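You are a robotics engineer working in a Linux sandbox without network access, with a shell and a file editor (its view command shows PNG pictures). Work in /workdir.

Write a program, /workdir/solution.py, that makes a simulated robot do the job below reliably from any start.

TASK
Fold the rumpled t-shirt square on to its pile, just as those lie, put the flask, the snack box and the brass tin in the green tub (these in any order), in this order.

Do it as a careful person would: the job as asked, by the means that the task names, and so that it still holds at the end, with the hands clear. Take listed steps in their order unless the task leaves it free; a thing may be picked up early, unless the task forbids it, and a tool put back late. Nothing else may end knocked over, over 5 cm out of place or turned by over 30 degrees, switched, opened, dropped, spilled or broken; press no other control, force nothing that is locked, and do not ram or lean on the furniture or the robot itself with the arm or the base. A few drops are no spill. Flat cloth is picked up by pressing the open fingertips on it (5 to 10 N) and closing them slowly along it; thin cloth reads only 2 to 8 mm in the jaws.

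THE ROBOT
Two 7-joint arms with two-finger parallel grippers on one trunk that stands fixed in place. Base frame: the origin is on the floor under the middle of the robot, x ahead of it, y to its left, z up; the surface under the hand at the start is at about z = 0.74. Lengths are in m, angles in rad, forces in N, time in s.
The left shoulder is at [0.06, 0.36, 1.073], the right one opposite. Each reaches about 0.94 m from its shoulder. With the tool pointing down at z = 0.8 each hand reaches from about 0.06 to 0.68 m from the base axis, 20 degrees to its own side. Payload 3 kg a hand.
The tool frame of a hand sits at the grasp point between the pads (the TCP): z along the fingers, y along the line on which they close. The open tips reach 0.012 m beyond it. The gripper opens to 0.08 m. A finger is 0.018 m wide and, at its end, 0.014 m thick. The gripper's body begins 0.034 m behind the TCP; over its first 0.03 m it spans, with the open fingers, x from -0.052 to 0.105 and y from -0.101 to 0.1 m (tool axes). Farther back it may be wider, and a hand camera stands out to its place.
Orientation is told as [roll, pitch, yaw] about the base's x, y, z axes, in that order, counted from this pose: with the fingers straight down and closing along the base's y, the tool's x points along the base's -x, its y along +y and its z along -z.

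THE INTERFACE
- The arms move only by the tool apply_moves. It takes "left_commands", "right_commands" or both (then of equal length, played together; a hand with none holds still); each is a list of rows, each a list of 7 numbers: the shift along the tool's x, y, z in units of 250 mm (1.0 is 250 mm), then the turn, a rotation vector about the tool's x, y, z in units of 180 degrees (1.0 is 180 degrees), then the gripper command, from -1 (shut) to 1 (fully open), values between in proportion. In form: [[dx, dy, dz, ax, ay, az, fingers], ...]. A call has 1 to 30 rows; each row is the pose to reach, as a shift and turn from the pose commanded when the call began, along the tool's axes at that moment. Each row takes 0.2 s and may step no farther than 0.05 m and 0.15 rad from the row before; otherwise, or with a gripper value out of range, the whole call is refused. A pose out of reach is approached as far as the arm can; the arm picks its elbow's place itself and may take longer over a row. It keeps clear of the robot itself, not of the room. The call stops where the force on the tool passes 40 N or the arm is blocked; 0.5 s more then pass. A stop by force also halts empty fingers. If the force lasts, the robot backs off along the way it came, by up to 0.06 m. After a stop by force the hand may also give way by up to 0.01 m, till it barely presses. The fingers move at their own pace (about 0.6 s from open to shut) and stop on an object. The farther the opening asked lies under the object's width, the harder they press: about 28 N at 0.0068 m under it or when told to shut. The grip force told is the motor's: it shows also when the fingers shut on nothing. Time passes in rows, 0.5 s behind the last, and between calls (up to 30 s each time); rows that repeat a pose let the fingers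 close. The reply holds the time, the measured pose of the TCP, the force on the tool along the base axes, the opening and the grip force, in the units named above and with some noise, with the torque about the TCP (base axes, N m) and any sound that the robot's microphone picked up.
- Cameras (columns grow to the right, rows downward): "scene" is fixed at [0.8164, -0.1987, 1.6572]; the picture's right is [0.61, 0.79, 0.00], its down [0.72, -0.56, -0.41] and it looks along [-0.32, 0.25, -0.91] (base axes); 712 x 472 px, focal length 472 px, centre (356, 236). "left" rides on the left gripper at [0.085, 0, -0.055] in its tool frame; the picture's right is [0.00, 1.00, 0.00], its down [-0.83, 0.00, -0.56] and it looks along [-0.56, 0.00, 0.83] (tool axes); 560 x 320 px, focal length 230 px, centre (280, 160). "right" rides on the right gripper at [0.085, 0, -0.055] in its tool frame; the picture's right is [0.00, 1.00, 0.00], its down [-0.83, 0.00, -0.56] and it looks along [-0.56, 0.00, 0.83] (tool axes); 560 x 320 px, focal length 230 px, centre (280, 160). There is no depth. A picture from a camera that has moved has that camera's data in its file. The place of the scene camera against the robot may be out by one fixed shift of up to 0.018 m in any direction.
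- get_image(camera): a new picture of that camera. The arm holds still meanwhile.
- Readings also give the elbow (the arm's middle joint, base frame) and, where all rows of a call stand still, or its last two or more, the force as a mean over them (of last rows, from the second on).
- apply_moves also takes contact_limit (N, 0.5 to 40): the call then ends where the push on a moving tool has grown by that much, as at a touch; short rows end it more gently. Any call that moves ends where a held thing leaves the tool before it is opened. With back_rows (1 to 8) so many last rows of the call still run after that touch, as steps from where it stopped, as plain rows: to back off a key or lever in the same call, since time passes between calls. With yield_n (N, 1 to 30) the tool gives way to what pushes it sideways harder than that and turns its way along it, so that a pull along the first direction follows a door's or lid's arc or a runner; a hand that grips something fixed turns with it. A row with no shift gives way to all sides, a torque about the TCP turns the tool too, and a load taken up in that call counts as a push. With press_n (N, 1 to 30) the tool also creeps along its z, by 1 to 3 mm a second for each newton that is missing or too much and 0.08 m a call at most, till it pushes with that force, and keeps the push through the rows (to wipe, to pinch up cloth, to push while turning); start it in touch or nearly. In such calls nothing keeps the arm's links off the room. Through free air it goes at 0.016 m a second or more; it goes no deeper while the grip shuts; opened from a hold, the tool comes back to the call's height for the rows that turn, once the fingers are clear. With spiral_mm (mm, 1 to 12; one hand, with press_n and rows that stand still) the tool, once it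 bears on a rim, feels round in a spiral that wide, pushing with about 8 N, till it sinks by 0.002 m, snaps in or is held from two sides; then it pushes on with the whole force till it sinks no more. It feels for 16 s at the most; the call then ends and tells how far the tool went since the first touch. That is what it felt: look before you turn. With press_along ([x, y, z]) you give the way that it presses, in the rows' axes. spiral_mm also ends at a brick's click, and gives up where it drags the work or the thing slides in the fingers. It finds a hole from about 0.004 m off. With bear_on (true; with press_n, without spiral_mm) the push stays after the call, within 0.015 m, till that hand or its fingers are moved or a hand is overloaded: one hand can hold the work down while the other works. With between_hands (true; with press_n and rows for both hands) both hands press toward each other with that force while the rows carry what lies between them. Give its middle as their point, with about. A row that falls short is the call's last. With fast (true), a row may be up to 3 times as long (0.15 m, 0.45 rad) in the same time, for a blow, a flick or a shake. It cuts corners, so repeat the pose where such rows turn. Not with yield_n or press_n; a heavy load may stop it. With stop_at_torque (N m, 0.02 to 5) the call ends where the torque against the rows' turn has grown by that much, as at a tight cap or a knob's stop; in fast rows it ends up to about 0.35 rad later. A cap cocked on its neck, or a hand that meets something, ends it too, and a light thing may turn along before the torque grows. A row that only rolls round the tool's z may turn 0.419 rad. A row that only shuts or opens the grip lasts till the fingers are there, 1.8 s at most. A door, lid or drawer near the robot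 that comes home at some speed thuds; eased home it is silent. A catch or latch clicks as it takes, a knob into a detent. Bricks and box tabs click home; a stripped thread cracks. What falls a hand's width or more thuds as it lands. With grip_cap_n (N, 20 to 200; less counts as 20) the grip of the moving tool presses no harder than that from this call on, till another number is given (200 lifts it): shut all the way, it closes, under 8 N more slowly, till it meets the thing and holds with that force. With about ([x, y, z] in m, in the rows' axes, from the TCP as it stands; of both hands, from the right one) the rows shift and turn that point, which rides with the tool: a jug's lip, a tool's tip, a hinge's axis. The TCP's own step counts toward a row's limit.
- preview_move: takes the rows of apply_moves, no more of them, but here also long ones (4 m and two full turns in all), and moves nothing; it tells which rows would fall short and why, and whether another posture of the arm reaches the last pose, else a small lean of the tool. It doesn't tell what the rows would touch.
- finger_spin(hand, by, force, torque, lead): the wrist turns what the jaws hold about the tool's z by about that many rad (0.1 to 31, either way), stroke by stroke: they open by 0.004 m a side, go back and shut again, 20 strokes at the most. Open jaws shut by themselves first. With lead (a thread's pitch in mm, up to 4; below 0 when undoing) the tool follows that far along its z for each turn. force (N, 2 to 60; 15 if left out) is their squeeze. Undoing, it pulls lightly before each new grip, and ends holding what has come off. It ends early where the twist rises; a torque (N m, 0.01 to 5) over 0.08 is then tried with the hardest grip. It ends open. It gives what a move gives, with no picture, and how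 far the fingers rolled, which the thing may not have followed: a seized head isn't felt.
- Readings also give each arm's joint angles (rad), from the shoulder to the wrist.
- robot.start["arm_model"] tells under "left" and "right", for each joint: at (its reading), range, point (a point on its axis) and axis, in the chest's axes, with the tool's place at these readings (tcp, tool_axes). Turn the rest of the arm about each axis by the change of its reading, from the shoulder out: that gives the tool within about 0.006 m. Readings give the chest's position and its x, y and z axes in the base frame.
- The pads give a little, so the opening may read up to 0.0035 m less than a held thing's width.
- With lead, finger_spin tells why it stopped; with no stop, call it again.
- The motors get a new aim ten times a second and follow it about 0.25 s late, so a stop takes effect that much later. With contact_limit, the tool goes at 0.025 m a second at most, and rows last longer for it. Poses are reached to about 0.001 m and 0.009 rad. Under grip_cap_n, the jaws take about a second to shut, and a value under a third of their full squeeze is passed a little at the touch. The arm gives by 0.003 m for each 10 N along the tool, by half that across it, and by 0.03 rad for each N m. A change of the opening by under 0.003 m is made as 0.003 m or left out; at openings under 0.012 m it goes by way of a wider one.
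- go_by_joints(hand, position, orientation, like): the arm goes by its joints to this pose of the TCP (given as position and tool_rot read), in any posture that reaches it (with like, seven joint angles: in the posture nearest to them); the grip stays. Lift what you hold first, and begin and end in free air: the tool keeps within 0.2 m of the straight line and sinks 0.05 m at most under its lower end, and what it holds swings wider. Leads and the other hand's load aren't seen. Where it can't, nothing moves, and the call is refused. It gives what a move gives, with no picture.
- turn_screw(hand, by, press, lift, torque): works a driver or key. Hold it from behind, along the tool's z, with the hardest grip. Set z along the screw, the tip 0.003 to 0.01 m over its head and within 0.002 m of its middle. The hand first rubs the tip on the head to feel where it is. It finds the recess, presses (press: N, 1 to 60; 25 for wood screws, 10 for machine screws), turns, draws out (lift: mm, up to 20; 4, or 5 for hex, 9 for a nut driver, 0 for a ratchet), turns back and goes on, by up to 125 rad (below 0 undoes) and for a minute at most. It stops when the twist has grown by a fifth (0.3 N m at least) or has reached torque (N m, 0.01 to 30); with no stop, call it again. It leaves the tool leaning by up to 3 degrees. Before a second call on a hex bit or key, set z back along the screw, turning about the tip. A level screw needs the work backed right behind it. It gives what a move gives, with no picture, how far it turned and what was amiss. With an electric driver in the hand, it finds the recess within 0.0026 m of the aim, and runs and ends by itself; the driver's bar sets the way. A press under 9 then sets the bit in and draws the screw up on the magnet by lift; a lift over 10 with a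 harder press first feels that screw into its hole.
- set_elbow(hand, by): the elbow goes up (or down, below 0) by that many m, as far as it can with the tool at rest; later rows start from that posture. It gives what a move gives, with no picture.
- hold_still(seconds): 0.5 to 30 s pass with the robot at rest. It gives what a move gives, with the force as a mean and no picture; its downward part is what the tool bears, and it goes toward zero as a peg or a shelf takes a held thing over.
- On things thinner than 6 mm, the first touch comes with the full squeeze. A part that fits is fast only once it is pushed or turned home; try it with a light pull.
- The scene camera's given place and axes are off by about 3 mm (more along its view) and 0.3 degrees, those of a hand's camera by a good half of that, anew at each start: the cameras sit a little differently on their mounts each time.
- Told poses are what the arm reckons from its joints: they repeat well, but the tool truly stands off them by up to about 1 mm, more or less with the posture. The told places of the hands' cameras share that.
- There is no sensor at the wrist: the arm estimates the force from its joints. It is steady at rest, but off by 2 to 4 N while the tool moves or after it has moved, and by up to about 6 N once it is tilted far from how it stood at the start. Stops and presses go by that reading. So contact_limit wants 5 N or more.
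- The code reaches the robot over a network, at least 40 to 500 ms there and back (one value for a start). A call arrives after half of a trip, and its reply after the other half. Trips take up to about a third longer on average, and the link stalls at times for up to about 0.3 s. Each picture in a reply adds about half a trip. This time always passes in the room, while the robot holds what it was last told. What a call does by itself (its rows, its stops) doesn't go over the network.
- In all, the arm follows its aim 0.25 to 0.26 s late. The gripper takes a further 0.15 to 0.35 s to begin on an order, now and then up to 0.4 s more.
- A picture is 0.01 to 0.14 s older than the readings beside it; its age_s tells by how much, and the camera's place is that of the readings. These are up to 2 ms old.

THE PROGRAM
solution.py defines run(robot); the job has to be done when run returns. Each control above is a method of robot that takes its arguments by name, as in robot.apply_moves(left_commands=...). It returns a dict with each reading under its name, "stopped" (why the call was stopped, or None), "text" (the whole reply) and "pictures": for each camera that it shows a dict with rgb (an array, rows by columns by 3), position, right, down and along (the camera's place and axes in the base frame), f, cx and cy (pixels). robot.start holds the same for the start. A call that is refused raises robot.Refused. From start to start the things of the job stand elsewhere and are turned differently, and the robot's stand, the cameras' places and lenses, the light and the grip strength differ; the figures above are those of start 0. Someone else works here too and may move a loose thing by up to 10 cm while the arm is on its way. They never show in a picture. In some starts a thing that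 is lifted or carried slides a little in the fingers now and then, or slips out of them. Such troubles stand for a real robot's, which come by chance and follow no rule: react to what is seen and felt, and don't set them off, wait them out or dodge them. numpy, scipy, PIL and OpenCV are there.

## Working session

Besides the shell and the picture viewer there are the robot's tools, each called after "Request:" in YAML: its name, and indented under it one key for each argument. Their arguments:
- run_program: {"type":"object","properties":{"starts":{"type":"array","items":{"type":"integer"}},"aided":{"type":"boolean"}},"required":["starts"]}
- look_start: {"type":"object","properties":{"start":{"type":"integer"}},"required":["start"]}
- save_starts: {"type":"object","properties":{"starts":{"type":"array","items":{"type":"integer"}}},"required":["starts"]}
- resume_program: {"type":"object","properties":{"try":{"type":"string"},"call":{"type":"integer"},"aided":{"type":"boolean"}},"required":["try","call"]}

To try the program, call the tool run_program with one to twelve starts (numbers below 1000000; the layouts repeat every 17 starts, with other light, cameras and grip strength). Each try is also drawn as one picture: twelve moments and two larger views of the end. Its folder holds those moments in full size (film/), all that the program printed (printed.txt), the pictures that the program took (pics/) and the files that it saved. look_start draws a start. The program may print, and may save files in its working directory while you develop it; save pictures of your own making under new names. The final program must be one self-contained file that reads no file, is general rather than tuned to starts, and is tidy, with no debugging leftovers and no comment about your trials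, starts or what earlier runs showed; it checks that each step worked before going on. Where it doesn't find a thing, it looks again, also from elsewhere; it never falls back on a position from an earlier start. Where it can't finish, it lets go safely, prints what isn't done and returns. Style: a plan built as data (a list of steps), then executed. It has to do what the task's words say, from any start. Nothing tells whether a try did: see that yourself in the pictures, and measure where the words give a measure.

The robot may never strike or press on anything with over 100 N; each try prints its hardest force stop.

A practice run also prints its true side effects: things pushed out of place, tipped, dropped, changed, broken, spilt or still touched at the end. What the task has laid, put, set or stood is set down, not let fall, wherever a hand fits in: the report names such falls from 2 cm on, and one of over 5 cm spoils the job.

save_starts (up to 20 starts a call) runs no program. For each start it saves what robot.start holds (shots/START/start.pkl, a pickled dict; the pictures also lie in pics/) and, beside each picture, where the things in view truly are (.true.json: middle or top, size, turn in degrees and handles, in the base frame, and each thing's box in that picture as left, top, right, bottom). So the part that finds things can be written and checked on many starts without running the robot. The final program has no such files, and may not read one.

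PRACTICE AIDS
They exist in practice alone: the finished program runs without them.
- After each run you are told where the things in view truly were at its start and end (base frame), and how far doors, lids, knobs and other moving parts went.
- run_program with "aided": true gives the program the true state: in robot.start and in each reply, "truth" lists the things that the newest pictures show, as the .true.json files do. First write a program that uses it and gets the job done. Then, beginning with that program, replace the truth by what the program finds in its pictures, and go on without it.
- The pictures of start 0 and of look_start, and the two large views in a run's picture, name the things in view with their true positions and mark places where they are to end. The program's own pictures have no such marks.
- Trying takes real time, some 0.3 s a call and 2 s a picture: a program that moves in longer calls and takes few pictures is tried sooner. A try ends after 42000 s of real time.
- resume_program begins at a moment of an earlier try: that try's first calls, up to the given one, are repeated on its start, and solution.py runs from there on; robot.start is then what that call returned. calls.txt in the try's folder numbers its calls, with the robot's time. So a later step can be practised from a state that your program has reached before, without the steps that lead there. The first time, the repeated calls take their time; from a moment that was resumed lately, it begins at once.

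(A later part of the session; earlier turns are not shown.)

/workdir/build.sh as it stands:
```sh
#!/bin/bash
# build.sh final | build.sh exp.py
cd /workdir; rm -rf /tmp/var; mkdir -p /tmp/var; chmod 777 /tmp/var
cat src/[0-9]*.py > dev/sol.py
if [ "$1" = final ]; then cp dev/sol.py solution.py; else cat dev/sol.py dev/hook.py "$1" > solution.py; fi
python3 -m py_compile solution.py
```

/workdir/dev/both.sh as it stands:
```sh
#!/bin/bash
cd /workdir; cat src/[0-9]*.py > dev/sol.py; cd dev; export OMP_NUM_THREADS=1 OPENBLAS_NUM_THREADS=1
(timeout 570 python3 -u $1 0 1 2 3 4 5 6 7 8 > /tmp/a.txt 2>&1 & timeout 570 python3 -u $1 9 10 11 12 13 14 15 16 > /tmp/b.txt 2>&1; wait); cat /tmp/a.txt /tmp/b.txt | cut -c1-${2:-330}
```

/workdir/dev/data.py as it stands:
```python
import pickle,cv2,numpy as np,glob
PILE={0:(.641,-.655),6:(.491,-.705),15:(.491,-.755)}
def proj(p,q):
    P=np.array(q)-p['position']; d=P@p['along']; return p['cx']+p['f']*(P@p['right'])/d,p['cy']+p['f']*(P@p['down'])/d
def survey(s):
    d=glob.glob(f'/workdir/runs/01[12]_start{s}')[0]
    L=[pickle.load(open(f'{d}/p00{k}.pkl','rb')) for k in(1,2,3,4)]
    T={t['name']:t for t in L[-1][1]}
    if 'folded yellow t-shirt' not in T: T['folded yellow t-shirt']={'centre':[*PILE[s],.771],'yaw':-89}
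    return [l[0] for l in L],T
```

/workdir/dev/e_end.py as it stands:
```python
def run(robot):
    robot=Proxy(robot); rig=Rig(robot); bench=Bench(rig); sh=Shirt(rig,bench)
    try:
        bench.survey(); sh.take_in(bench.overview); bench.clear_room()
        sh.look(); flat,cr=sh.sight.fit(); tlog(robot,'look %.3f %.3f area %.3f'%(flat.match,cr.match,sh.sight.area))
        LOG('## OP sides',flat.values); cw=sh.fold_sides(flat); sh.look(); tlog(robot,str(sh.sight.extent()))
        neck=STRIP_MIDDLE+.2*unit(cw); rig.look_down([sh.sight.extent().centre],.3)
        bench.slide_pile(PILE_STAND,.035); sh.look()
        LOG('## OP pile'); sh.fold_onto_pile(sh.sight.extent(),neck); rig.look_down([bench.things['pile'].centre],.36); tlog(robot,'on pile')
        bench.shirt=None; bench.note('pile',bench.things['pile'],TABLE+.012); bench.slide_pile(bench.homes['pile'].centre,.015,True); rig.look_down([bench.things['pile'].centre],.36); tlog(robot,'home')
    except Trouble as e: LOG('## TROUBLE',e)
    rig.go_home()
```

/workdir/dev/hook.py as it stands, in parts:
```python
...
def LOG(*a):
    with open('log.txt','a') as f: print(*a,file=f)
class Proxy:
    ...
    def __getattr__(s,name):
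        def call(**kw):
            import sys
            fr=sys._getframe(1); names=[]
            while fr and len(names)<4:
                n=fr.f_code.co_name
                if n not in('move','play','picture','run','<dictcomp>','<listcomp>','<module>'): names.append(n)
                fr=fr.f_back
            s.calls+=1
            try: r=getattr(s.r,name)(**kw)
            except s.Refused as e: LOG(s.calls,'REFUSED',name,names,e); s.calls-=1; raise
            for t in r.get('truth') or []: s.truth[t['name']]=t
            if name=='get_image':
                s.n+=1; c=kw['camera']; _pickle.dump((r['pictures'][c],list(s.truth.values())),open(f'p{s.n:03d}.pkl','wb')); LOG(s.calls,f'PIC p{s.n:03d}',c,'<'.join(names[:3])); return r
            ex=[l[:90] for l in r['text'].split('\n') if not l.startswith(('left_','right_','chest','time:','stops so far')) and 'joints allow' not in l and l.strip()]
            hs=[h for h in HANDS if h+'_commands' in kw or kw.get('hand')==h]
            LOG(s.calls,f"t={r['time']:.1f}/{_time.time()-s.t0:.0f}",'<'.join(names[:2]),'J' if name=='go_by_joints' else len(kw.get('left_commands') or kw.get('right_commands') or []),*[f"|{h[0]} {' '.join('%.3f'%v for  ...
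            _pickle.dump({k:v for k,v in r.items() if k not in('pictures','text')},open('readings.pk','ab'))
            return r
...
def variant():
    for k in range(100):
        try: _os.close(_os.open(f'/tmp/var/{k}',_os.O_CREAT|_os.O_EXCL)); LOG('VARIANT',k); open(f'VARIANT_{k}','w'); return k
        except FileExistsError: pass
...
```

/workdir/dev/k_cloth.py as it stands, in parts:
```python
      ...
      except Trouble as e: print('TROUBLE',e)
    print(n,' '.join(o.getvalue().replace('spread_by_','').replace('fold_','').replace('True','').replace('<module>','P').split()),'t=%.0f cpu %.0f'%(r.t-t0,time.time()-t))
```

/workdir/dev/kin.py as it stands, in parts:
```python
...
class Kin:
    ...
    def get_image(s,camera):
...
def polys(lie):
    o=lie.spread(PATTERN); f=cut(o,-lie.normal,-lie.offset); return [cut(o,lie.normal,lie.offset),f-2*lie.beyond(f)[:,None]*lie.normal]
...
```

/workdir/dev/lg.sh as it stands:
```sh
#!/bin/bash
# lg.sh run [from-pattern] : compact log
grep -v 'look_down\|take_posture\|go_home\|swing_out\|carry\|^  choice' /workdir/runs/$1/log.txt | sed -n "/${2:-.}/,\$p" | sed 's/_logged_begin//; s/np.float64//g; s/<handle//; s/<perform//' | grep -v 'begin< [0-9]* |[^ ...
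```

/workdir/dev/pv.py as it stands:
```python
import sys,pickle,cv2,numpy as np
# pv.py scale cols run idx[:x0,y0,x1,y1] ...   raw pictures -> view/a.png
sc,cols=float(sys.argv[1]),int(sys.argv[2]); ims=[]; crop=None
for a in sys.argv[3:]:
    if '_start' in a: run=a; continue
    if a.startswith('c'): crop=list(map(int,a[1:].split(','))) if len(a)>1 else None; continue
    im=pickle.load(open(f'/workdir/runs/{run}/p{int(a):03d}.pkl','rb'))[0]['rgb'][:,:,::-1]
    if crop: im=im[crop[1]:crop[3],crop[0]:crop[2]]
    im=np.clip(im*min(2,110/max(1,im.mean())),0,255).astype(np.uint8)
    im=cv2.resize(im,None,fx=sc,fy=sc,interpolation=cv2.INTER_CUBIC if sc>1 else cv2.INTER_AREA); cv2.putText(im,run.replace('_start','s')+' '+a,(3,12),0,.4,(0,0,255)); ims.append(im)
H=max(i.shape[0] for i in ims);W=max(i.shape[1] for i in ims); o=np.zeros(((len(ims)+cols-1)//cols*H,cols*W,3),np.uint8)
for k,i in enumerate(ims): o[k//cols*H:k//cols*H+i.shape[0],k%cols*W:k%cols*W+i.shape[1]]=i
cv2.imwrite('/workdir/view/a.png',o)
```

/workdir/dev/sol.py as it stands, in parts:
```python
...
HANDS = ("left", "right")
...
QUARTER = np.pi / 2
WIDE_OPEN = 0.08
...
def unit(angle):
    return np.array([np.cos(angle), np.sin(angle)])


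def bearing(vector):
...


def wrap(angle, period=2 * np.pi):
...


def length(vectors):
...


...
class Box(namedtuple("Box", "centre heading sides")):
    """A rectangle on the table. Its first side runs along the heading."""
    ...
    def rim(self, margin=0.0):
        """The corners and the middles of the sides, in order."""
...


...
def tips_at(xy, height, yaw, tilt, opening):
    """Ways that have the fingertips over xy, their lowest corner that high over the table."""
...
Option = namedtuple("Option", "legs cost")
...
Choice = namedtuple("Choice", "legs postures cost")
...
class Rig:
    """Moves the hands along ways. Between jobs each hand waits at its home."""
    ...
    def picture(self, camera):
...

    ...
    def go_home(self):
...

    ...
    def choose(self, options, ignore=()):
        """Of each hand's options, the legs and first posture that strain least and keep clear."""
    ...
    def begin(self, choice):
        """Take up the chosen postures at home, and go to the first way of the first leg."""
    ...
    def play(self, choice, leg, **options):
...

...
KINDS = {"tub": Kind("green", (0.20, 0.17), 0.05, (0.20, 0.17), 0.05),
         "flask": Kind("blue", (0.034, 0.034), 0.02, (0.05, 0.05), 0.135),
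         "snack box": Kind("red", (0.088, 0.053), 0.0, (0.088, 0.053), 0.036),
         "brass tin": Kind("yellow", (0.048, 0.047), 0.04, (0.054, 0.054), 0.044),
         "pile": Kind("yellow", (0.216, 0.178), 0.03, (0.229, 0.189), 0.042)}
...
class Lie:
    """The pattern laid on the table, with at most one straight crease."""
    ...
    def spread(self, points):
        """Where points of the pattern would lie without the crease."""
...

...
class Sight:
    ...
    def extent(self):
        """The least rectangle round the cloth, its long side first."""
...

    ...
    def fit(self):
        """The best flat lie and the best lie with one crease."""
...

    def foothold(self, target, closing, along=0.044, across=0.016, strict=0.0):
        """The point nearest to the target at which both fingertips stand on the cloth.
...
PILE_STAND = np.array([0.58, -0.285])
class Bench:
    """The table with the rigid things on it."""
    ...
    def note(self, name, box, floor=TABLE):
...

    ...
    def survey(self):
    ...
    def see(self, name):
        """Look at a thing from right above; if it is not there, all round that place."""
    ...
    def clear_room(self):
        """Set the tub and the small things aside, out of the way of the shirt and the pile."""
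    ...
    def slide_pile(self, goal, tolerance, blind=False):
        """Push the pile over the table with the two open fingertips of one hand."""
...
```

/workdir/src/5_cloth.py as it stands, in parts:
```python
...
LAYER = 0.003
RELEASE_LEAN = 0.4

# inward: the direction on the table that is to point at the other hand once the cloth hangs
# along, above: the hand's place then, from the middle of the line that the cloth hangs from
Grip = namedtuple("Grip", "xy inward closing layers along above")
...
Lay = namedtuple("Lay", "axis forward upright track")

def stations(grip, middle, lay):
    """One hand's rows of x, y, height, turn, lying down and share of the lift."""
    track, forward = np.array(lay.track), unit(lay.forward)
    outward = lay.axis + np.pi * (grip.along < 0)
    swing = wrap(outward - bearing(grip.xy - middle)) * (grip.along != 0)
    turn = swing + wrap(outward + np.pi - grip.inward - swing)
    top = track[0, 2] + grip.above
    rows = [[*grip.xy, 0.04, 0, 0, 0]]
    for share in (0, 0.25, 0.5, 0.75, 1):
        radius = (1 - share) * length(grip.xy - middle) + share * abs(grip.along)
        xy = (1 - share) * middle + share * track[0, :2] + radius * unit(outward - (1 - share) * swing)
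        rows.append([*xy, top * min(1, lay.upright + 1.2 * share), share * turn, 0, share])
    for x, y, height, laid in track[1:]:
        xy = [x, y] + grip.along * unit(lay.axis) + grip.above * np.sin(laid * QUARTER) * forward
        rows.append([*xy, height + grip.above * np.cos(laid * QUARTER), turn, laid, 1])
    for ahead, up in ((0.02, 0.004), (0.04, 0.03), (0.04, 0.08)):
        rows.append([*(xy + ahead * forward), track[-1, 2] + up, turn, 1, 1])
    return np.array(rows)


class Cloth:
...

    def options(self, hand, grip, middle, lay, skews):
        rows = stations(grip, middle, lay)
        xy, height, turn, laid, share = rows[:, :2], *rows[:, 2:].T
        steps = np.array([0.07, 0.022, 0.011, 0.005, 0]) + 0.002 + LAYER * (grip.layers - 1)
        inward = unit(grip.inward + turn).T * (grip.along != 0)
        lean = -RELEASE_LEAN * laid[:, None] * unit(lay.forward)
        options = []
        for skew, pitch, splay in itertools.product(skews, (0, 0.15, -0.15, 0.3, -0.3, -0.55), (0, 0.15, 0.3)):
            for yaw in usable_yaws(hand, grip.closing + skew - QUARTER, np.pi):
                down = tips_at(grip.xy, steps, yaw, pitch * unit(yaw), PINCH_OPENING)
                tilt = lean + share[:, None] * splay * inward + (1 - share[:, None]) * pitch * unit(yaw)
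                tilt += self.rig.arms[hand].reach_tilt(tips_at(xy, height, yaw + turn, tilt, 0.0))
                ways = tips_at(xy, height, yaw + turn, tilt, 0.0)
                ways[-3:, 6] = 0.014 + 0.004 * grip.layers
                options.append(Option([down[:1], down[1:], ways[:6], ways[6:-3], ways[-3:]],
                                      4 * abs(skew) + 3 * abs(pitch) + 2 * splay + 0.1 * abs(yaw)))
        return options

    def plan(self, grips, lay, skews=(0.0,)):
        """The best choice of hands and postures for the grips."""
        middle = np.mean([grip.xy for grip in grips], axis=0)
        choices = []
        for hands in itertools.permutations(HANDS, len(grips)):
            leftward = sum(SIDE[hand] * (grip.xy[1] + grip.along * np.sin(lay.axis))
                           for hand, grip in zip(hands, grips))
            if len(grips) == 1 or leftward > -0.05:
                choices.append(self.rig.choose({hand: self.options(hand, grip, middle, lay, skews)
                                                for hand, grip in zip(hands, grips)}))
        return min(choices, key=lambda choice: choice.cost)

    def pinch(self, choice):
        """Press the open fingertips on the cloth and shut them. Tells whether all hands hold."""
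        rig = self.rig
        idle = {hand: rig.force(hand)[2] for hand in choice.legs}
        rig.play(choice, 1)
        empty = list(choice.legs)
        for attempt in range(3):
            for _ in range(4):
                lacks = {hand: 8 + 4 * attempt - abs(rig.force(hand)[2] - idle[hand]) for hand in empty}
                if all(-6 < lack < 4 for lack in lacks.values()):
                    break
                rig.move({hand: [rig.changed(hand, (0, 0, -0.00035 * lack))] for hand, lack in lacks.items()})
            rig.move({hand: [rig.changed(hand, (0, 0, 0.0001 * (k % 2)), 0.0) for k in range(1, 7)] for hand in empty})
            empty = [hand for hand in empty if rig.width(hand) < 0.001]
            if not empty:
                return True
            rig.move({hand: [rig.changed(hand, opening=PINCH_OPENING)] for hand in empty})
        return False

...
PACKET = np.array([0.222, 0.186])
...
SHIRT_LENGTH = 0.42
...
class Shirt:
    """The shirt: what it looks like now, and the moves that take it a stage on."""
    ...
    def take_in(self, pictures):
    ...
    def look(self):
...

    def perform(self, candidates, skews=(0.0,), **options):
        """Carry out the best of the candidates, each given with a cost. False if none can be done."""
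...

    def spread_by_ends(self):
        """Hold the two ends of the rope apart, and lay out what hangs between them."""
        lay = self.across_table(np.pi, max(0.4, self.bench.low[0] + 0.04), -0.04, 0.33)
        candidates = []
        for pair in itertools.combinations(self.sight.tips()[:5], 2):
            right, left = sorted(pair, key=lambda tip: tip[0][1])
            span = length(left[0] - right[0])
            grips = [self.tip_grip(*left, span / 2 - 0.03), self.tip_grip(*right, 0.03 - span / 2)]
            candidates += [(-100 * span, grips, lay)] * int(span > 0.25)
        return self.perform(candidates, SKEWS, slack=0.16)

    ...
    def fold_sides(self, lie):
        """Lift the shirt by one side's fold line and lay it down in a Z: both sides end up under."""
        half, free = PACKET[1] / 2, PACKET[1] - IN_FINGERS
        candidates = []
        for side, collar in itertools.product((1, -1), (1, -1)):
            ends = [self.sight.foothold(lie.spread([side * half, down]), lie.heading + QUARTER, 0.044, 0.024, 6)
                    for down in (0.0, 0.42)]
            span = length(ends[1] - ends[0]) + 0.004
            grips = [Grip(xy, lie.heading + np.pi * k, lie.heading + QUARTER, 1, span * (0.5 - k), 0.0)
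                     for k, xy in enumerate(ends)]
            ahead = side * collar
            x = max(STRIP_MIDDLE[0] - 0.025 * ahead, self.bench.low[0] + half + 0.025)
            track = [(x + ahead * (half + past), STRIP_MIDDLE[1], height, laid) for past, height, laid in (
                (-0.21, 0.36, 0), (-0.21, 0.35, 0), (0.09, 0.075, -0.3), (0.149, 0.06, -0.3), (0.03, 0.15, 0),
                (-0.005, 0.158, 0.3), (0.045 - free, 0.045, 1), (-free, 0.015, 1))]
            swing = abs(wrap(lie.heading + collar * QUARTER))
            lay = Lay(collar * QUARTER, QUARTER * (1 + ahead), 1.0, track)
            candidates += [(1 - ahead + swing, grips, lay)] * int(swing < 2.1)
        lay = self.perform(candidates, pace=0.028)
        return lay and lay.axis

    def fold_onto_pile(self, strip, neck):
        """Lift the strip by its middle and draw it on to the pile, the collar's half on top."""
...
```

```bash
cd /workdir && python3 - <<'E'
p='src/5_cloth.py'; s=open(p).read()
s=s.replace('''def stations(grip, middle, lay):
    """One hand's rows of x, y, height, turn, lying down and share of the lift."""
    track, forward = np.array(lay.track), unit(lay.forward)
    outward = lay.axis + np.pi * (grip.along < 0)
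    swing = wrap(outward - bearing(grip.xy - middle)) * (grip.along != 0)
''','''def stations(grip, middle, swing, lay):
    """One hand's rows of x, y, height, turn, lying down and share of the lift."""
    track, forward = np.array(lay.track), unit(lay.forward)
    outward = lay.axis + np.pi * (grip.along < 0)
''')
s=s.replace('''    for share in (0, 0.25, 0.5, 0.75, 1):
''','''    for share in np.linspace(0, 1, SWING_ROWS):
''').replace("RELEASE_LEAN = 0.4\n","RELEASE_LEAN = 0.4\nSWING_ROWS = 7\n")
s=s.replace('''    def options(self, hand, grip, middle, lay, skews):
        rows = stations(grip, middle, lay)
''','''    def options(self, hand, grip, rows, lay, skews):
''').replace("ways[:6], ways[6:-3], ways[-3:]]","*np.split(ways, [1 + SWING_ROWS, -3])]")
a=s.index("        choices = []\n        for hands in itertools.permutations"); b=s.index("    def pinch(self")
s=s[:a]+'''        choices = [Choice({}, {}, np.inf)]
        for hands in itertools.permutations(HANDS, len(grips)):
            held = dict(zip(hands, grips))
            first = last = 0.0
            if len(held) == 2:
                first = wrap(bearing(held["left"].xy - middle) - QUARTER)
                last = wrap(lay.axis - QUARTER * np.sign(held["left"].along))
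            if max(abs(first), abs(last)) < 2.0:
                choices.append(self.rig.choose({
                    hand: self.options(hand, grip, stations(grip, middle, last - first, lay), lay, skews)
                    for hand, grip in held.items()}))
        return min(choices, key=lambda choice: choice.cost)

'''+s[b:]
a=s.index("        for side, collar in itertools.product((1, -1), (1, -1)):"); b=s.index("        lay = self.perform(candidates, pace=0.028)")
s=s[:a]+'''        for side, collar, y in itertools.product((1, -1), np.radians([0, 35, -35, 60, -60]), (0.03, 0.1)):
            ends = [self.sight.foothold(lie.spread([side * half, down]), lie.heading + QUARTER, 0.044, 0.024, 6)
                    for down in (0.0, 0.42)]
            span = length(ends[1] - ends[0]) + 0.004
            grips = [Grip(xy, lie.heading + np.pi * k, lie.heading + QUARTER, 1, span * (0.5 - k), 0.0)
                     for k, xy in enumerate(ends)]
            strip = Box(np.zeros(2), collar, (SHIRT_LENGTH, PACKET[1]))
            middle = np.array([max(0.57, self.bench.low[0] + strip.rim()[:, 0].max()), y])
            forward = collar + side * QUARTER
            track = [(*(middle - (half + past) * unit(forward)), height, laid) for past, height, laid in (
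                (-0.21, 0.36, 0), (-0.21, 0.35, 0), (0.09, 0.075, -0.3), (0.149, 0.06, -0.3), (0.03, 0.15, 0),
                (-0.005, 0.158, 0.3), (0.045 - free, 0.045, 1), (-free, 0.015, 1))]
            excursion = middle[1] - 0.06 * np.sin(forward)
            candidates.append((4 * abs(collar) + 10 * abs(excursion - 0.05), grips, Lay(collar, forward, 1.0, track)))
'''+s[b:]
open(p,'w').write(s)
E
sed -i 's/neck=STRIP_MIDDLE+.2\*unit(cw)/neck=sh.sight.extent().centre+.2*unit(cw)/' dev/e_end.py
cat > dev/k_end.py <<'E'
from kin import *
import kin,io,contextlib
for n in map(int,sys.argv[1:]):
    r=Kin(n); t=time.time(); rig=Rig(r); bench=Bench(rig); sh=Shirt(rig,bench); o=io.StringIO()
    with contextlib.redirect_stdout(o):
      try:
        bench.survey(); sh.take_in(bench.overview); bench.clear_room(); o.truncate(0); o.seek(0); near=bench.low[0]; t0=r.t
        for h,d in((np.pi,.22),(0,.19)):
            r.cloth=polys(Lie([max(.35,near+.01)+d,.08*(near>.38),h,0,9])); bench.shirt=Box(np.array([.6,0]),0,(.4,.4)); sh.look(); f,c=sh.sight.fit(); cw=sh.fold_sides(f); print(cw and round(np.degrees(cw)))
        st=Box(np.array([max(.57,near+.22),.05]),cw or 0,(.42,.186)); r.cloth=[st.rim()]; bench.shirt=st
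        bench.slide_pile(PILE_STAND,.035); sh.look(); sh.fold_onto_pile(sh.sight.extent(),st.centre+.2*unit(st.heading))
      except Trouble as e: print('TROUBLE',e)
    print(n,' '.join(o.getvalue().replace('spread_by_','').replace('fold_','').replace('True','').replace('<module>','P').split()),'t=%.0f cpu %.0f'%(r.t-t0,time.time()-t))
E
dev/both.sh k_end.py
```

```text
0 hh 8.4 60 None P 4.8 hh 3.2 t=132 cpu 41
1 hh 1.1 35 hh 5.2 MISS left [0.418 0.026 0.84 ] [0.016] 0.0 P 0.0 hh 3.3 t=181 cpu 38
2 hh 1.1 0.0 hh 3.3 0.0 P 0.2 hh 3.2 t=168 cpu 27
3 hh 0.9 35 hh 3.3 0.0 P 0.2 hh 3.0 t=178 cpu 29
4 hh 6.7 35 None P 1.2 hh 3.0 t=128 cpu 70
5 hh 1.1 0.0 hh 3.3 0.0 P 0.2 hh 3.0 t=174 cpu 27
6 hh 1.1 0.0 hh 3.1 0.0 P 0.2 hh 3.0 t=171 cpu 27
7 hh 1.1 0.0 hh 3.3 0.0 P 0.2 hh 3.0 t=170 cpu 32
8 hh 1.1 0.0 hh 3.4 0.0 P 0.2 hh 3.0 t=169 cpu 33
9 hh 1.1 0.0 hh 3.3 0.0 P 0.2 hh 3.2 t=171 cpu 25
10 hh 1.1 0.0 hh 3.3 0.0 P 0.2 hh 2.9 t=170 cpu 26
11 hh 1.1 0.0 hh 3.9 0.0 P 1.2 hh 2.9 t=169 cpu 26
12 hh 1.1 0.0 hh 3.1 0.0 P 0.2 hh 3.0 t=178 cpu 26
13 hh 1.1 0.0 hh 3.3 0.0 P 0.2 hh 3.2 t=176 cpu 27
14 hh 1.1 0.0 hh 3.3 0.0 P 0.2 hh 3.0 t=173 cpu 29
15 hh 1.1 0.0 hh 3.1 0.0 P 0.2 hh 3.0 t=173 cpu 29
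16 hh 1.1 0.0 hh 3.8 0.0 P 0.0 hh 3.1 t=161 cpu 27
```

```bash
cd /workdir && ./build.sh dev/e_end.py
```

```text
(no output)
```

Request:
resume_program:
  try: "007_start56"
  call: 38
  aided: true

```text
start 56: the program ran to its end; ended at 644 s after 256 calls; force stops 1, the hardest at 40 N; side effects: none; picture: runs/015_start56/film.png
truly, at the start (base frame, m): yellow t-shirt middle [0.497, -0.245, 0.766], its own corners (two of the hem, then the upper outer ends) [[0.515, -0.251, 0.741], [0.479, -0.194, 0.741], [0.456, -0.159, 0.745], [0.565, -0.317, 0.741]], the middle of its top edge [0.493, -0.13, 0.741], 24% lying open; flask middle [0.333, 0.144, 0.807], turned 19.0 degrees; school basket top [0.487, 0.232, 0.745], turned 4.0 degrees; snack box middle [0.389, -0.044, 0.758], turned -123.0 degrees; brass tin middle [0.733, -0.047, 0.762], turned -88.0 degrees; green tub middle [0.487, 0.232, 0.765], turned 4.0 degrees; folded yellow t-shirt middle [0.491, -0.555, 0.771], turned -89.0 degrees; folded yellow t-shirt middle [0.49, -0.563, 0.75], turned -91.0 degrees
truly, at the end (base frame, m): yellow t-shirt middle [0.521, -0.574, 0.8], its own corners (two of the hem, then the upper outer ends) [[0.6, -0.668, 0.77], [0.574, -0.518, 0.783], [0.609, -0.54, 0.794], [0.607, -0.588, 0.798]], the middle of its top edge [0.605, -0.571, 0.798], 28% lying open; flask middle [0.805, -0.495, 0.807], turned 11.0 degrees; school basket top [0.457, 0.418, 0.745], turned 90.0 degrees; snack box middle [0.671, 0.436, 0.758], turned -90.0 degrees; brass tin middle [0.818, 0.375, 0.762], turned -84.0 degrees; green tub middle [0.457, 0.418, 0.765], turned 90.0 degrees; folded yellow t-shirt middle [0.51, -0.55, 0.771], turned -89.0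 degrees; folded yellow t-shirt middle [0.52, -0.543, 0.75], turned -89.0 degrees
```

```bash
cd /workdir; dev/lg.sh 015_start56 '## look'; grep 'PIC.*_run_code<_run\|PIC.*slide' runs/015_start56/log.txt | cut -c1-50
```

```text
## look 0.856 0.915 area 0.123 (0.308 -0.255 0.742) (0.377 0.006 0.742) (0.585 0.088 0.741) (0.648 -0.319 0.750) (0.709 -0.099 0.742) 0.768
## OP sides [ 0.52204482 -0.11081615  3.14159265  0.          1.        ]
171 t=447.6/888 begin< 13 |l 0.352 -0.017 0.824 F0 0 -0.1 w29.6 g0 |r 0.675 -0.017 0.824 F-2 -0 0.4 w29.9 g0
172 t=449.2/909 pinch 5 |l 0.353 -0.018 0.758 F-1 2 13.2 w29.6 g0 |r 0.675 -0.017 0.755 F-2 0 3.5 w29.6 g0
173 t=450.0/924 pinch 1 |l 0.352 -0.018 0.758 F0 0 6.3 w29.2 g0 |r 0.675 -0.017 0.755 F-2 -1 4.2 w29.9 g0
174 t=450.9/935 pinch 1 |l 0.352 -0.018 0.758 F0 0 6.5 w29.2 g0 |r 0.676 -0.017 0.754 F-3 -1 7.7 w29.9 g0
175 t=457.5/1050 pinch 6 |l 0.352 -0.018 0.759 F-1 -0 5.1 w2.7 g10 |r 0.676 -0.016 0.754 F-2 -1 7.6 w3.1 g7
176 t=461.3/1102 handle 16 |l 0.407 0.146 1.111 F1 0 -0.8 w2.7 g10 |r 0.727 0.143 1.119 F-1 -1 -0.2 w2.7 g6
177 t=468.7/1206 handle 30 |l 0.406 0.005 0.856 F1 1 -1.6 w2.7 g9 |r 0.731 0.003 0.857 F-1 -0 0.0 w2.7 g5
178 t=471.1/1245 handle 5 |l 0.407 0.112 0.771 F1 0 -0.9 w2.4 g10 |r 0.727 0.108 0.770 F-1 0 1.7 w2.7 g5
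179 t=473.0/1269 handle 1 |l 0.407 0.112 0.771 F1 0 -0.8 w17.3 g0 |r 0.727 0.110 0.771 F-1 0 1.8 w17.7 g0
180 t=475.1/1286 handle 7 |l 0.408 0.152 0.850 F2 -0 -0.3 w17.3 g0 |r 0.726 0.148 0.850 F-0 -0 1.0 w17.7 g0
## Box(centre=array([0.56307083, 0.03400809]), heading=(0.014183448769381796), sides=array([0.4266521 , 0.17462073])) (0.369 0.026 0.742) (0.371 0.055 0.742) (0.692 -0.020 0.746) (0.676 0.09
198 t=515.1/1370 slide_pile<_run_code 2 |r 0.457 -0.689 0.758 F-0 0 0.4 w79.9 g0
199 t=517.3/1377 slide_pile<_run_code 8 |r 0.465 -0.636 0.758 F0 -2 -0.4 w79.9 g0
200 t=519.5/1385 slide_pile<_run_code 17 |r 0.498 -0.540 0.763 F1 -0 -0.3 w79.9 g0 !! ['stopped in row 9 (right hand): the force on the tool passed its limit at 40 N (the reading']
201 t=521.1/1389 slide_pile<_run_code 5 |r 0.547 -0.418 0.835 F0 0 -0.2 w79.9 g0
214 t=544.8/1438 slide_pile<_run_code 2 |l 0.398 -0.324 0.758 F-0 0 0.6 w79.6 g0
215 t=546.4/1442 slide_pile<_run_code 5 |l 0.426 -0.322 0.759 F-1 1 0.9 w79.6 g0
216 t=547.5/1446 slide_pile<_run_code 2 |l 0.453 -0.321 0.762 F-1 1 3.8 w79.6 g0
217 t=548.7/1450 slide_pile<_run_code 3 |l 0.428 -0.323 0.835 F0 0 -0.1 w79.6 g0
## OP pile
232 t=582.5/1523 begin< 12 |l 0.554 0.083 0.829 F1 0 -0.3 w29.9 g0 |r 0.554 -0.014 0.828 F-1 -0 0.4 w30.3 g0
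233 t=584.1/1536 pinch 5 |l 0.554 0.083 0.759 F0 -0 0.7 w29.9 g0 |r 0.555 -0.015 0.759 F-2 -1 2.8 w30.3 g0
234 t=584.9/1549 pinch 1 |l 0.554 0.082 0.759 F0 0 3.1 w29.9 g0 |r 0.555 -0.015 0.758 F-2 -0 4.8 w30.3 g0
235 t=585.8/1560 pinch 1 |l 0.554 0.082 0.758 F-0 0 5.8 w29.9 g0 |r 0.555 -0.015 0.757 F-2 -1 6.5 w30.3 g0
236 t=592.4/1675 pinch 6 |l 0.554 0.083 0.758 F2 1 5.1 w2.7 g5 |r 0.555 -0.015 0.757 F-1 -1 5.5 w3.4 g6
237 t=597.5/1748 handle 22 |l 0.716 -0.253 1.043 F1 1 -0.3 w2.7 g5 |r 0.728 -0.356 1.038 F-1 -0 -0.2 w3.4 g6
238 t=601.7/1823 handle 17 |l 0.481 -0.274 0.825 F0 -0 -0.1 w2.4 g5 |r 0.487 -0.371 0.826 F1 0 0.0 w3.4 g6
239 t=602.9/1845 handle 1 |l 0.481 -0.274 0.825 F0 -0 0.2 w21.4 g0 |r 0.487 -0.371 0.825 F1 -0 0.0 w22.4 g0
240 t=605.4/1876 handle 7 |l 0.447 -0.275 0.847 F-1 -0 0.2 w21.4 g0 |r 0.450 -0.373 0.853 F0 1 -0.2 w22.4 g0 !! ['left hand out of reach, approached as far as the arm can: row 4 (row 4: the 
## on pile (0.685 -0.419 0.780) (0.651 -0.271 0.783) (0.687 -0.291 0.794) (0.687 -0.339 0.799) (0.684 -0.322 0.798) 0.836
248 t=627.1/1933 slide_pile<_run_code 2 |r 0.624 -0.181 0.757 F-2 0 1.3 w79.6 g0
249 t=629.3/1960 slide_pile<_run_code 8 |r 0.615 -0.230 0.758 F-1 1 1.1 w79.6 g0
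250 t=632.9/2023 slide_pile<_run_code 15 |r 0.530 -0.445 0.768 F0 4 9.8 w79.2 g0
251 t=634.1/2034 slide_pile<_run_code 3 |r 0.528 -0.421 0.835 F-1 1 1.3 w79.6 g0
## home (0.600 -0.668 0.770) (0.574 -0.518 0.783) (0.609 -0.540 0.794) (0.607 -0.588 0.798) (0.605 -0.571 0.798) 0.833
190 PIC p034 left look_down<_run_code<_run_module_
194 PIC p035 right look_down<see<slide_pile
205 PIC p036 right look_down<see<slide_pile
209 PIC p037 right look_down<see<slide_pile
222 PIC p038 right look_down<see<slide_pile
244 PIC p041 right look_down<_run_code<_run_module
255 PIC p042 right look_down<_run_code<_run_module
```

```bash
cd /workdir; python3 dev/pv.py 1.3 3 015_start56 c100,0,460,260 34 38 41 42; grep '^240 ' runs/015_start56/log.txt | cut -c1-400; grep -c . runs/015_start56/log.txt; grep -n 'see<\|carry<bring\|choice' runs/015_start56/log.txt | sed -n '1,200p' | grep 'carry<bring 1\|PIC' | cut -c1-110 | head -70
```

```text
240 t=605.4/1876 handle<perform 7 |l 0.447 -0.275 0.847 F-1 -0 0.2 w21.4 g0 |r 0.450 -0.373 0.853 F0 1 -0.2 w22.4 g0 !! ['left hand out of reach, approached as far as the arm can: row 4 (row 4: the arm would meet']
301
27:24 PIC p009 right look_down<see<survey
32:28 PIC p010 left look_down<see<bring
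37:32 PIC p011 left aim_again<carry<bring
40:35 t=142.8/108 carry<bring 1 |l 0.624 0.448 0.848 F2 1 -1.3 w48.6 g38
42:37 t=150.3/135 carry<bring 1 |l 0.310 0.225 0.848 F0 0 -3.0 w49.0 g38 !! ['stopped in row 1 (left hand): th
43:38 t=151.5/139 carry<bring 1 |l 0.310 0.225 0.848 F0 0 -0.1 w63.9 g0
49:43 PIC p012 left look_down<see<bring
55:48 PIC p013 right aim_again<carry<bring
58:51 t=176.5/198 carry<bring 1 |r 0.305 0.226 0.848 F-1 -0 1.3 w48.6 g38
61:54 t=181.8/212 carry<bring 1 |r 0.305 0.227 0.887 F-1 0 0.4 w63.6 g0
67:59 PIC p014 right look_down<see<bring
72:63 PIC p015 right aim_again<carry<bring
75:66 t=210.9/291 carry<bring 1 |r 0.306 0.227 0.848 F-1 -1 0.8 w48.6 g38
78:69 t=224.6/339 carry<bring 1 |r 0.805 -0.494 0.848 F-2 -0 3.3 w48.6 g38
79:70 t=227.0/345 carry<bring 1 |r 0.805 -0.495 0.848 F-1 0 0.7 w63.6 g0
85:75 PIC p016 right look_down<see<bring
91:80 PIC p017 left look_down<see<bring
96:84 PIC p018 left aim_again<carry<bring
99:87 t=268.6/443 carry<bring 1 |l 0.677 0.302 0.765 F1 0 -0.6 w53.0 g19
100:88 t=270.1/447 carry<bring 13 |l 0.678 0.311 0.834 F-1 0 -0.6 w38.1 g0 !! ['stopped in row 4 (left hand): 
102:90 t=274.4/461 carry<bring 1 |l 0.678 0.311 0.788 F1 1 0.2 w67.7 g0
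108:95 PIC p019 left look_down<see<bring
113:99 PIC p020 left aim_again<carry<bring
116:102 t=295.5/522 carry<bring 1 |l 0.679 0.298 0.766 F0 -0 0.0 w53.0 g19
117:103 t=298.7/538 carry<bring 13 |l 0.671 0.435 0.791 F1 0 -0.3 w53.0 g19
118:104 t=300.4/546 carry<bring 1 |l 0.670 0.436 0.766 F1 -1 3.1 w53.0 g19
119:105 t=301.6/551 carry<bring 1 |l 0.670 0.435 0.764 F0 0 -0.5 w67.0 g0
125:110 PIC p021 left look_down<see<bring
130:114 PIC p022 left look_down<see<bring
135:118 PIC p023 left aim_again<carry<bring
143:125 PIC p024 left look_down<see<bring
148:129 PIC p025 left look_down<see<bring
153:133 PIC p026 left aim_again<carry<bring
156:136 t=364.2/682 carry<bring 1 |l 0.754 0.424 0.768 F0 0 0.1 w53.7 g38
158:138 t=368.1/692 carry<bring 1 |l 0.820 0.375 0.768 F1 0 1.8 w53.7 g38
159:139 t=369.2/694 carry<bring 1 |l 0.820 0.375 0.766 F-0 0 -0.5 w67.7 g0
165:144 PIC p027 left look_down<see<bring
170:148 PIC p028 left look_down<see<bring
176:153 t=400.0/759 carry<bring 1 |l 0.566 0.234 0.768 F0 0 -0.2 w4.1 g38
178:155 t=407.2/785 carry<bring 1 |l 0.460 0.502 0.768 F1 0 0.1 w4.1 g39 !! ['stopped in row 1 (left hand): th
179:156 t=408.5/788 carry<bring 1 |l 0.461 0.501 0.768 F1 0 0.4 w18.0 g0
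185:161 PIC p029 left look_down<see<bring
226:194 PIC p035 right look_down<see<slide_pile
239:205 PIC p036 right look_down<see<slide_pile
244:209 PIC p037 right look_down<see<slide_pile
259:222 PIC p038 right look_down<see<slide_pile
```

View /workdir/view/a.png

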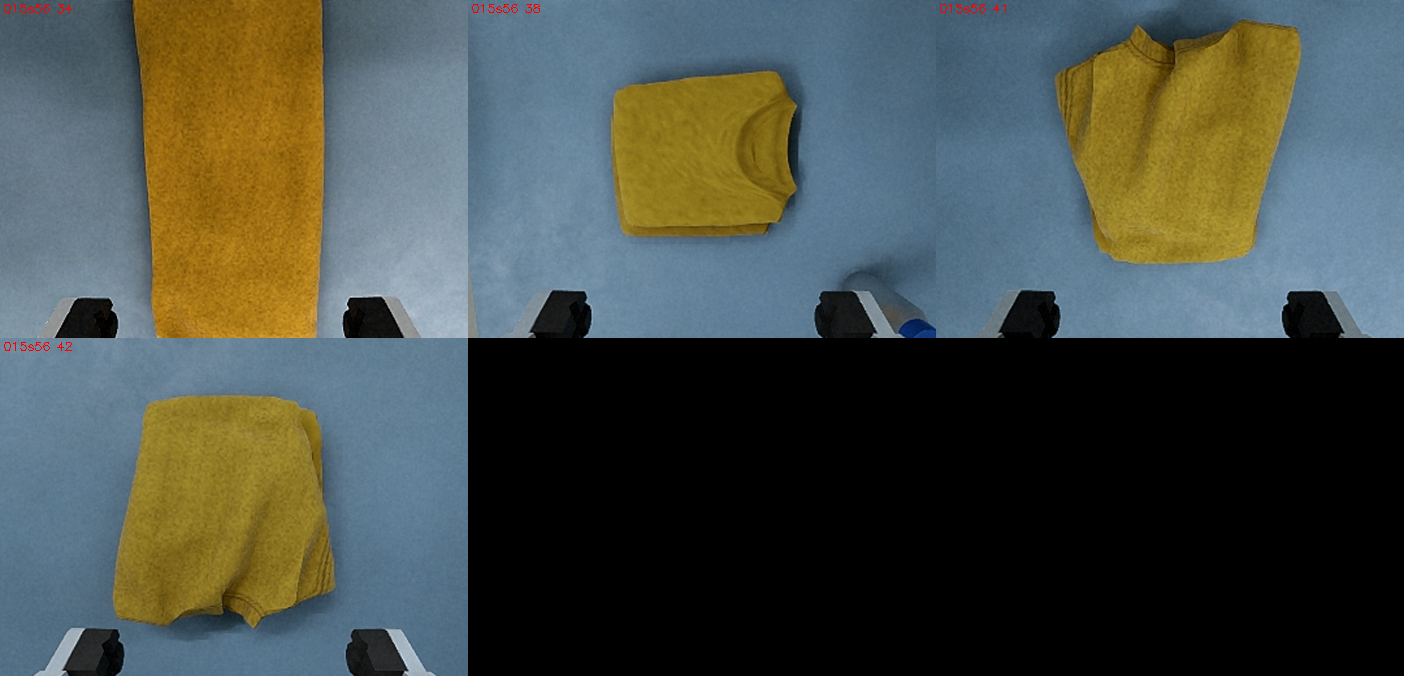

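```bash
cd /workdir
cat > dev/e_push.py <<'E'
def run(robot):
    v=variant(); robot=Proxy(robot); rig=Rig(robot); bench=Bench(rig)
    def pl():
        rig.picture('right'); return [(t['centre'][:2],t['yaw']) for t in rig.robot.r.get_image(camera='right')['truth'] if 'folded' in t['name']]
    bench.note('pile',Box(np.array([.49,-.70]),0,KINDS['pile'].sides)); rig.wall=.95
    for lean,h,step in [[(0.02,.005,.016),(.25,.004,.016)],[(.25,.008,.03),(.02,.012,.03)],[(.5,.002,.008),(.12,.006,.016)]][v]:
      for d in (1,-1):
        pile=bench.see('pile'); n=np.array([0,d]); st=pile.centre-n*(.0945+.009)
        xy=np.array([st-.025*n,st-.025*n]+[st+k*.05*n for k in range(5)]+[st+.175*n]*2); hs=np.array([.08]+[h]*7+[.08])
        yaw=-QUARTER*d if 0 else QUARTER*d
        ways=tips_at(xy[:, :]*[1,1]-[0,0],hs,yaw,lean*n,WIDE_OPEN)
        if d==1 and pile.centre[1]>-.6: pass
        ch=rig.choose({'right':[Option([w[None] for w in ways],0)]},('pile',)); ch=ch._replace(cost=0); LOG('## PUSH',lean,h,step,d); rig.begin(ch)
        for k in range(1,9): rig.play(ch,k,step=step if k<7 else .045)
        bench.note('pile',pile._replace(centre=pile.centre+.2*n)); bench.see('pile'); LOG('## at',pl())
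    rig.go_home()
E
sed -i 's/np.array(\[.49,-.70\])/np.array([.49,-.56])/' dev/e_push.py
python3 - <<'E'
p='/workdir/dev/e_push.py'; s=open(p).read()
s=s.replace("for d in (1,-1):","for d in (-1,1):")
open(p,'w').write(s)
E
./build.sh dev/e_push.py
```

```text
(no output)
```

Request:
run_program:
  starts: [5,22,39]
  aided: true

```text
start 5: the program ran to its end; ended at 153 s after 85 calls; force stops 0; side effects: none; picture: runs/016_start5/film.png
truly, at the start (base frame, m): yellow t-shirt middle [0.497, -0.245, 0.766], its own corners (two of the hem, then the upper outer ends) [[0.515, -0.251, 0.741], [0.479, -0.194, 0.741], [0.456, -0.159, 0.745], [0.565, -0.317, 0.741]], the middle of its top edge [0.493, -0.13, 0.741], 24% lying open; flask middle [0.333, 0.144, 0.807], turned 19.0 degrees; school basket top [0.487, 0.232, 0.745], turned 4.0 degrees; snack box middle [0.389, -0.044, 0.758], turned -123.0 degrees; brass tin middle [0.733, -0.047, 0.762], turned -88.0 degrees; green tub middle [0.487, 0.232, 0.765], turned 4.0 degrees; folded yellow t-shirt middle [0.491, -0.555, 0.771], turned -89.0 degrees
truly, at the end (base frame, m): yellow t-shirt middle [0.497, -0.246, 0.763], its own corners (two of the hem, then the upper outer ends) [[0.515, -0.251, 0.741], [0.479, -0.195, 0.741], [0.456, -0.159, 0.746], [0.565, -0.317, 0.741]], the middle of its top edge [0.493, -0.129, 0.741], 25% lying open; flask middle [0.333, 0.144, 0.807], turned 19.0 degrees; school basket top [0.487, 0.232, 0.745], turned 4.0 degrees; snack box middle [0.389, -0.044, 0.758], turned -123.0 degrees; brass tin middle [0.733, -0.047, 0.762], turned -88.0 degrees; green tub middle [0.487, 0.232, 0.765], turned 4.0 degrees; folded yellow t-shirt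 middle [0.472, -0.542, 0.771], turned -87.0 degrees; folded yellow t-shirt middle [0.477, -0.541, 0.75], turned -89.0 degrees

start 22: the program ran to its end; ended at 162 s after 85 calls; force stops 0; side effects: none; picture: runs/016_start22/film.png
truly, at the start (base frame, m): yellow t-shirt middle [0.497, -0.245, 0.766], its own corners (two of the hem, then the upper outer ends) [[0.515, -0.251, 0.741], [0.479, -0.194, 0.741], [0.456, -0.159, 0.745], [0.565, -0.317, 0.741]], the middle of its top edge [0.493, -0.13, 0.741], 24% lying open; flask middle [0.333, 0.144, 0.807], turned 19.0 degrees; school basket top [0.487, 0.232, 0.745], turned 4.0 degrees; snack box middle [0.389, -0.044, 0.758], turned -123.0 degrees; brass tin middle [0.733, -0.047, 0.762], turned -88.0 degrees; green tub middle [0.487, 0.232, 0.765], turned 4.0 degrees; folded yellow t-shirt middle [0.491, -0.555, 0.771], turned -89.0 degrees; folded yellow t-shirt middle [0.49, -0.563, 0.75], turned -91.0 degrees
truly, at the end (base frame, m): yellow t-shirt middle [0.497, -0.245, 0.766], its own corners (two of the hem, then the upper outer ends) [[0.515, -0.251, 0.741], [0.479, -0.194, 0.741], [0.456, -0.159, 0.745], [0.565, -0.317, 0.741]], the middle of its top edge [0.493, -0.13, 0.741], 24% lying open; flask middle [0.333, 0.144, 0.807], turned 19.0 degrees; school basket top [0.487, 0.232, 0.745], turned 4.0 degrees; snack box middle [0.389, -0.044, 0.758], turned -123.0 degrees; brass tin middle [0.733, -0.047, 0.762], turned -88.0 degrees; green tub middle [0.487, 0.232, 0.765], turned 4.0 degrees; folded yellow t-shirt middle [0.464, -0.548, 0.771], turned -89.0 degrees; folded yellow t-shirt middle [0.469, -0.548, 0.75], turned -89.0 degrees

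start 39: the program ran to its end; ended at 139 s after 85 calls; force stops 0; side effects: none; picture: runs/016_start39/film.png
truly, at the start (base frame, m): yellow t-shirt middle [0.497, -0.245, 0.766], its own corners (two of the hem, then the upper outer ends) [[0.515, -0.251, 0.741], [0.479, -0.194, 0.741], [0.456, -0.159, 0.745], [0.565, -0.317, 0.741]], the middle of its top edge [0.493, -0.13, 0.741], 24% lying open; flask middle [0.333, 0.144, 0.807], turned 19.0 degrees; school basket top [0.487, 0.232, 0.745], turned 4.0 degrees; snack box middle [0.389, -0.044, 0.758], turned -123.0 degrees; brass tin middle [0.733, -0.047, 0.762], turned -88.0 degrees; green tub middle [0.487, 0.232, 0.765], turned 4.0 degrees; folded yellow t-shirt middle [0.491, -0.555, 0.771], turned -89.0 degrees; folded yellow t-shirt middle [0.49, -0.563, 0.75], turned -91.0 degrees
truly, at the end (base frame, m): yellow t-shirt middle [0.497, -0.245, 0.765], its own corners (two of the hem, then the upper outer ends) [[0.515, -0.251, 0.741], [0.479, -0.194, 0.741], [0.456, -0.159, 0.745], [0.565, -0.317, 0.741]], the middle of its top edge [0.493, -0.13, 0.741], 24% lying open; flask middle [0.333, 0.144, 0.807], turned 19.0 degrees; school basket top [0.487, 0.232, 0.745], turned 4.0 degrees; snack box middle [0.389, -0.044, 0.758], turned -123.0 degrees; brass tin middle [0.733, -0.047, 0.762], turned -88.0 degrees; green tub middle [0.487, 0.232, 0.765], turned 4.0 degrees; folded yellow t-shirt middle [0.466, -0.553, 0.771], turned -88.0 degrees; folded yellow t-shirt middle [0.473, -0.552, 0.75], turned -89.0 degrees
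```

```bash
cd /workdir; for s in 5 22 39; do grep '## \|_run_code<_run_module_as_main [0-9]' runs/016_start$s/log.txt | grep -v PIC | sed 's/.*|r //; s/ w[0-9.]* g[0-9]*//' | cut -c1-120 | tr '\n' ';' | sed 's/## PUSH/\n/g'; echo; done
```

```text
 0.5 0.002 0.008 -1;0.490 -0.418 0.757 F0 -0 2.6;0.490 -0.443 0.757 F-1 2 0.3;0.490 -0.493 0.757 F1 1 0.4;0.490 -0.543 0.756 F0 2 1.1;0.490 -0.594 0.757 F0 2 1.6;0.490 -0.643 0.757 F0 0 1.2;0.490 -0.618 0.757 F0 -1 -1.1;0.490 -0.619 0.835 F-0 1 -0.7;## at [([0.489, -0.744], -91.0), ([0.488, -0.752], -93.0)];
 0.5 0.002 0.008 1;0.489 -0.879 0.757 F2 -0 0.0;0.489 -0.854 0.756 F2 -1 -0.5;0.489 -0.804 0.757 F2 -1 -1.3;0.489 -0.754 0.756 F2 -1 -0.6;0.489 -0.704 0.757 F2 -2 -0.8;0.489 -0.653 0.757 F1 -1 0.2;0.489 -0.678 0.757 F2 1 -0.1;0.489 -0.679 0.834 F2 -1 -1.6;## at [([0.484, -0.544], -86.0), ([0.487, -0.548], -89.0)];
 0.12 0.006 0.016 -1;0.480 -0.411 0.759 F0 0 0.6;0.480 -0.436 0.759 F0 1 1.0;0.479 -0.486 0.759 F0 2 -0.9;0.479 -0.536 0.759 F1 2 -0.2;0.480 -0.587 0.759 F0 3 0.4;0.479 -0.636 0.759 F0 -0 -0.5;0.479 -0.611 0.759 F1 -1 -0.7;0.479 -0.612 0.833 F1 -0 -0.9;## at [([0.479, -0.738], -92.0), ([0.481, -0.741], -93.0)];
 0.12 0.006 0.016 1;0.480 -0.869 0.759 F1 -1 -0.2;0.480 -0.844 0.759 F0 -1 0.3;0.480 -0.794 0.759 F0 -0 -0.4;0.479 -0.744 0.759 F0 -2 -1.0;0.479 -0.694 0.759 F2 -1 0.3;0.480 -0.644 0.759 F0 -1 -0.1;0.480 -0.669 0.759 F1 1 1.5;0.479 -0.668 0.832 F0 1 -1.2;## at [([0.472, -0.542], -87.0), ([0.477, -0.541], -89.0)];

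 0.25 0.008 0.03 -1;0.489 -0.424 0.762 F2 1 0.7;0.489 -0.448 0.762 F1 0 -0.1;0.489 -0.499 0.762 F1 1 0.1;0.489 -0.549 0.762 F1 0 -1.0;0.489 -0.598 0.761 F3 0 -0.4;0.490 -0.649 0.762 F1 2 -0.1;0.489 -0.623 0.762 F-0 1 -0.9;0.489 -0.623 0.833 F2 0 -1.8;## at [([0.486, -0.748], -92.0), ([0.487, -0.755], -93.0)];
 0.25 0.008 0.03 1;0.486 -0.880 0.762 F0 -0 0.4;0.486 -0.855 0.762 F3 1 0.3;0.485 -0.805 0.761 F3 -1 0.3;0.485 -0.755 0.761 F2 -0 -1.4;0.486 -0.705 0.762 F1 -1 -0.4;0.486 -0.656 0.762 F2 0 0.9;0.486 -0.680 0.762 F1 -0 -0.6;0.486 -0.681 0.833 F3 0 -1.9;## at [([0.479, -0.55], -87.0), ([0.483, -0.551], -89.0)];
 0.02 0.012 0.03 -1;0.477 -0.421 0.764 F2 1 0.1;0.479 -0.446 0.765 F3 -0 -1.0;0.477 -0.496 0.764 F2 1 1.3;0.478 -0.546 0.764 F2 1 0.3;0.477 -0.596 0.764 F2 0 0.0;0.478 -0.646 0.764 F3 2 -0.6;0.478 -0.621 0.764 F2 1 -1.0;0.478 -0.621 0.833 F2 1 -1.5;## at [([0.47, -0.747], -93.0), ([0.472, -0.75], -93.0)];
 0.02 0.012 0.03 1;0.469 -0.875 0.765 F0 0 1.2;0.469 -0.850 0.764 F3 1 -1.3;0.468 -0.800 0.764 F1 -0 -1.2;0.469 -0.750 0.764 F2 0 -1.1;0.469 -0.700 0.764 F2 0 -2.3;0.469 -0.650 0.764 F3 -0 -0.4;0.469 -0.675 0.764 F4 1 -1.8;0.470 -0.674 0.833 F2 1 -0.6;## at [([0.464, -0.548], -89.0), ([0.469, -0.548], -89.0)];

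 0.02 0.005 0.016 -1;0.488 -0.428 0.758 F-1 0 0.8;0.488 -0.454 0.758 F-1 1 -0.1;0.487 -0.504 0.758 F0 2 0.3;0.488 -0.554 0.758 F-0 0 0.2;0.488 -0.604 0.757 F-1 1 0.3;0.488 -0.654 0.757 F1 1 1.3;0.487 -0.629 0.757 F-1 -0 0.4;0.488 -0.628 0.832 F-0 -0 -0.5;## at [([0.486, -0.755], -93.0), ([0.488, -0.758], -93.0)];
 0.02 0.005 0.016 1;0.482 -0.882 0.758 F-1 0 0.9;0.483 -0.857 0.757 F-0 -0 -0.5;0.483 -0.807 0.757 F-0 -1 -0.1;0.483 -0.757 0.757 F1 -1 -0.1;0.483 -0.707 0.758 F-1 -1 -0.1;0.483 -0.657 0.758 F1 -2 0.5;0.483 -0.682 0.758 F-1 2 -0.3;0.483 -0.682 0.832 F0 0 -0.3;## at [([0.48, -0.555], -89.0), ([0.486, -0.556], -89.0)];
 0.25 0.004 0.016 -1;0.479 -0.423 0.758 F-1 -0 0.6;0.480 -0.448 0.758 F-1 0 0.0;0.480 -0.498 0.758 F-1 0 -0.1;0.480 -0.548 0.758 F0 0 -0.1;0.480 -0.598 0.758 F0 -0 0.8;0.480 -0.648 0.758 F-1 1 -0.4;0.480 -0.624 0.758 F-0 -1 0.2;0.479 -0.624 0.833 F-1 -1 0.1;## at [([0.473, -0.751], -93.0), ([0.476, -0.755], -93.0)];
 0.25 0.004 0.016 1;0.470 -0.880 0.758 F2 1 0.3;0.470 -0.856 0.758 F0 -0 0.4;0.470 -0.806 0.757 F1 -1 0.9;0.469 -0.756 0.758 F0 -2 0.5;0.469 -0.706 0.757 F0 0 0.0;0.469 -0.656 0.758 F1 -1 -0.8;0.470 -0.681 0.758 F1 1 0.5;0.469 -0.681 0.834 F-0 0 0.0;## at [([0.466, -0.553], -88.0), ([0.473, -0.552], -89.0)];
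```

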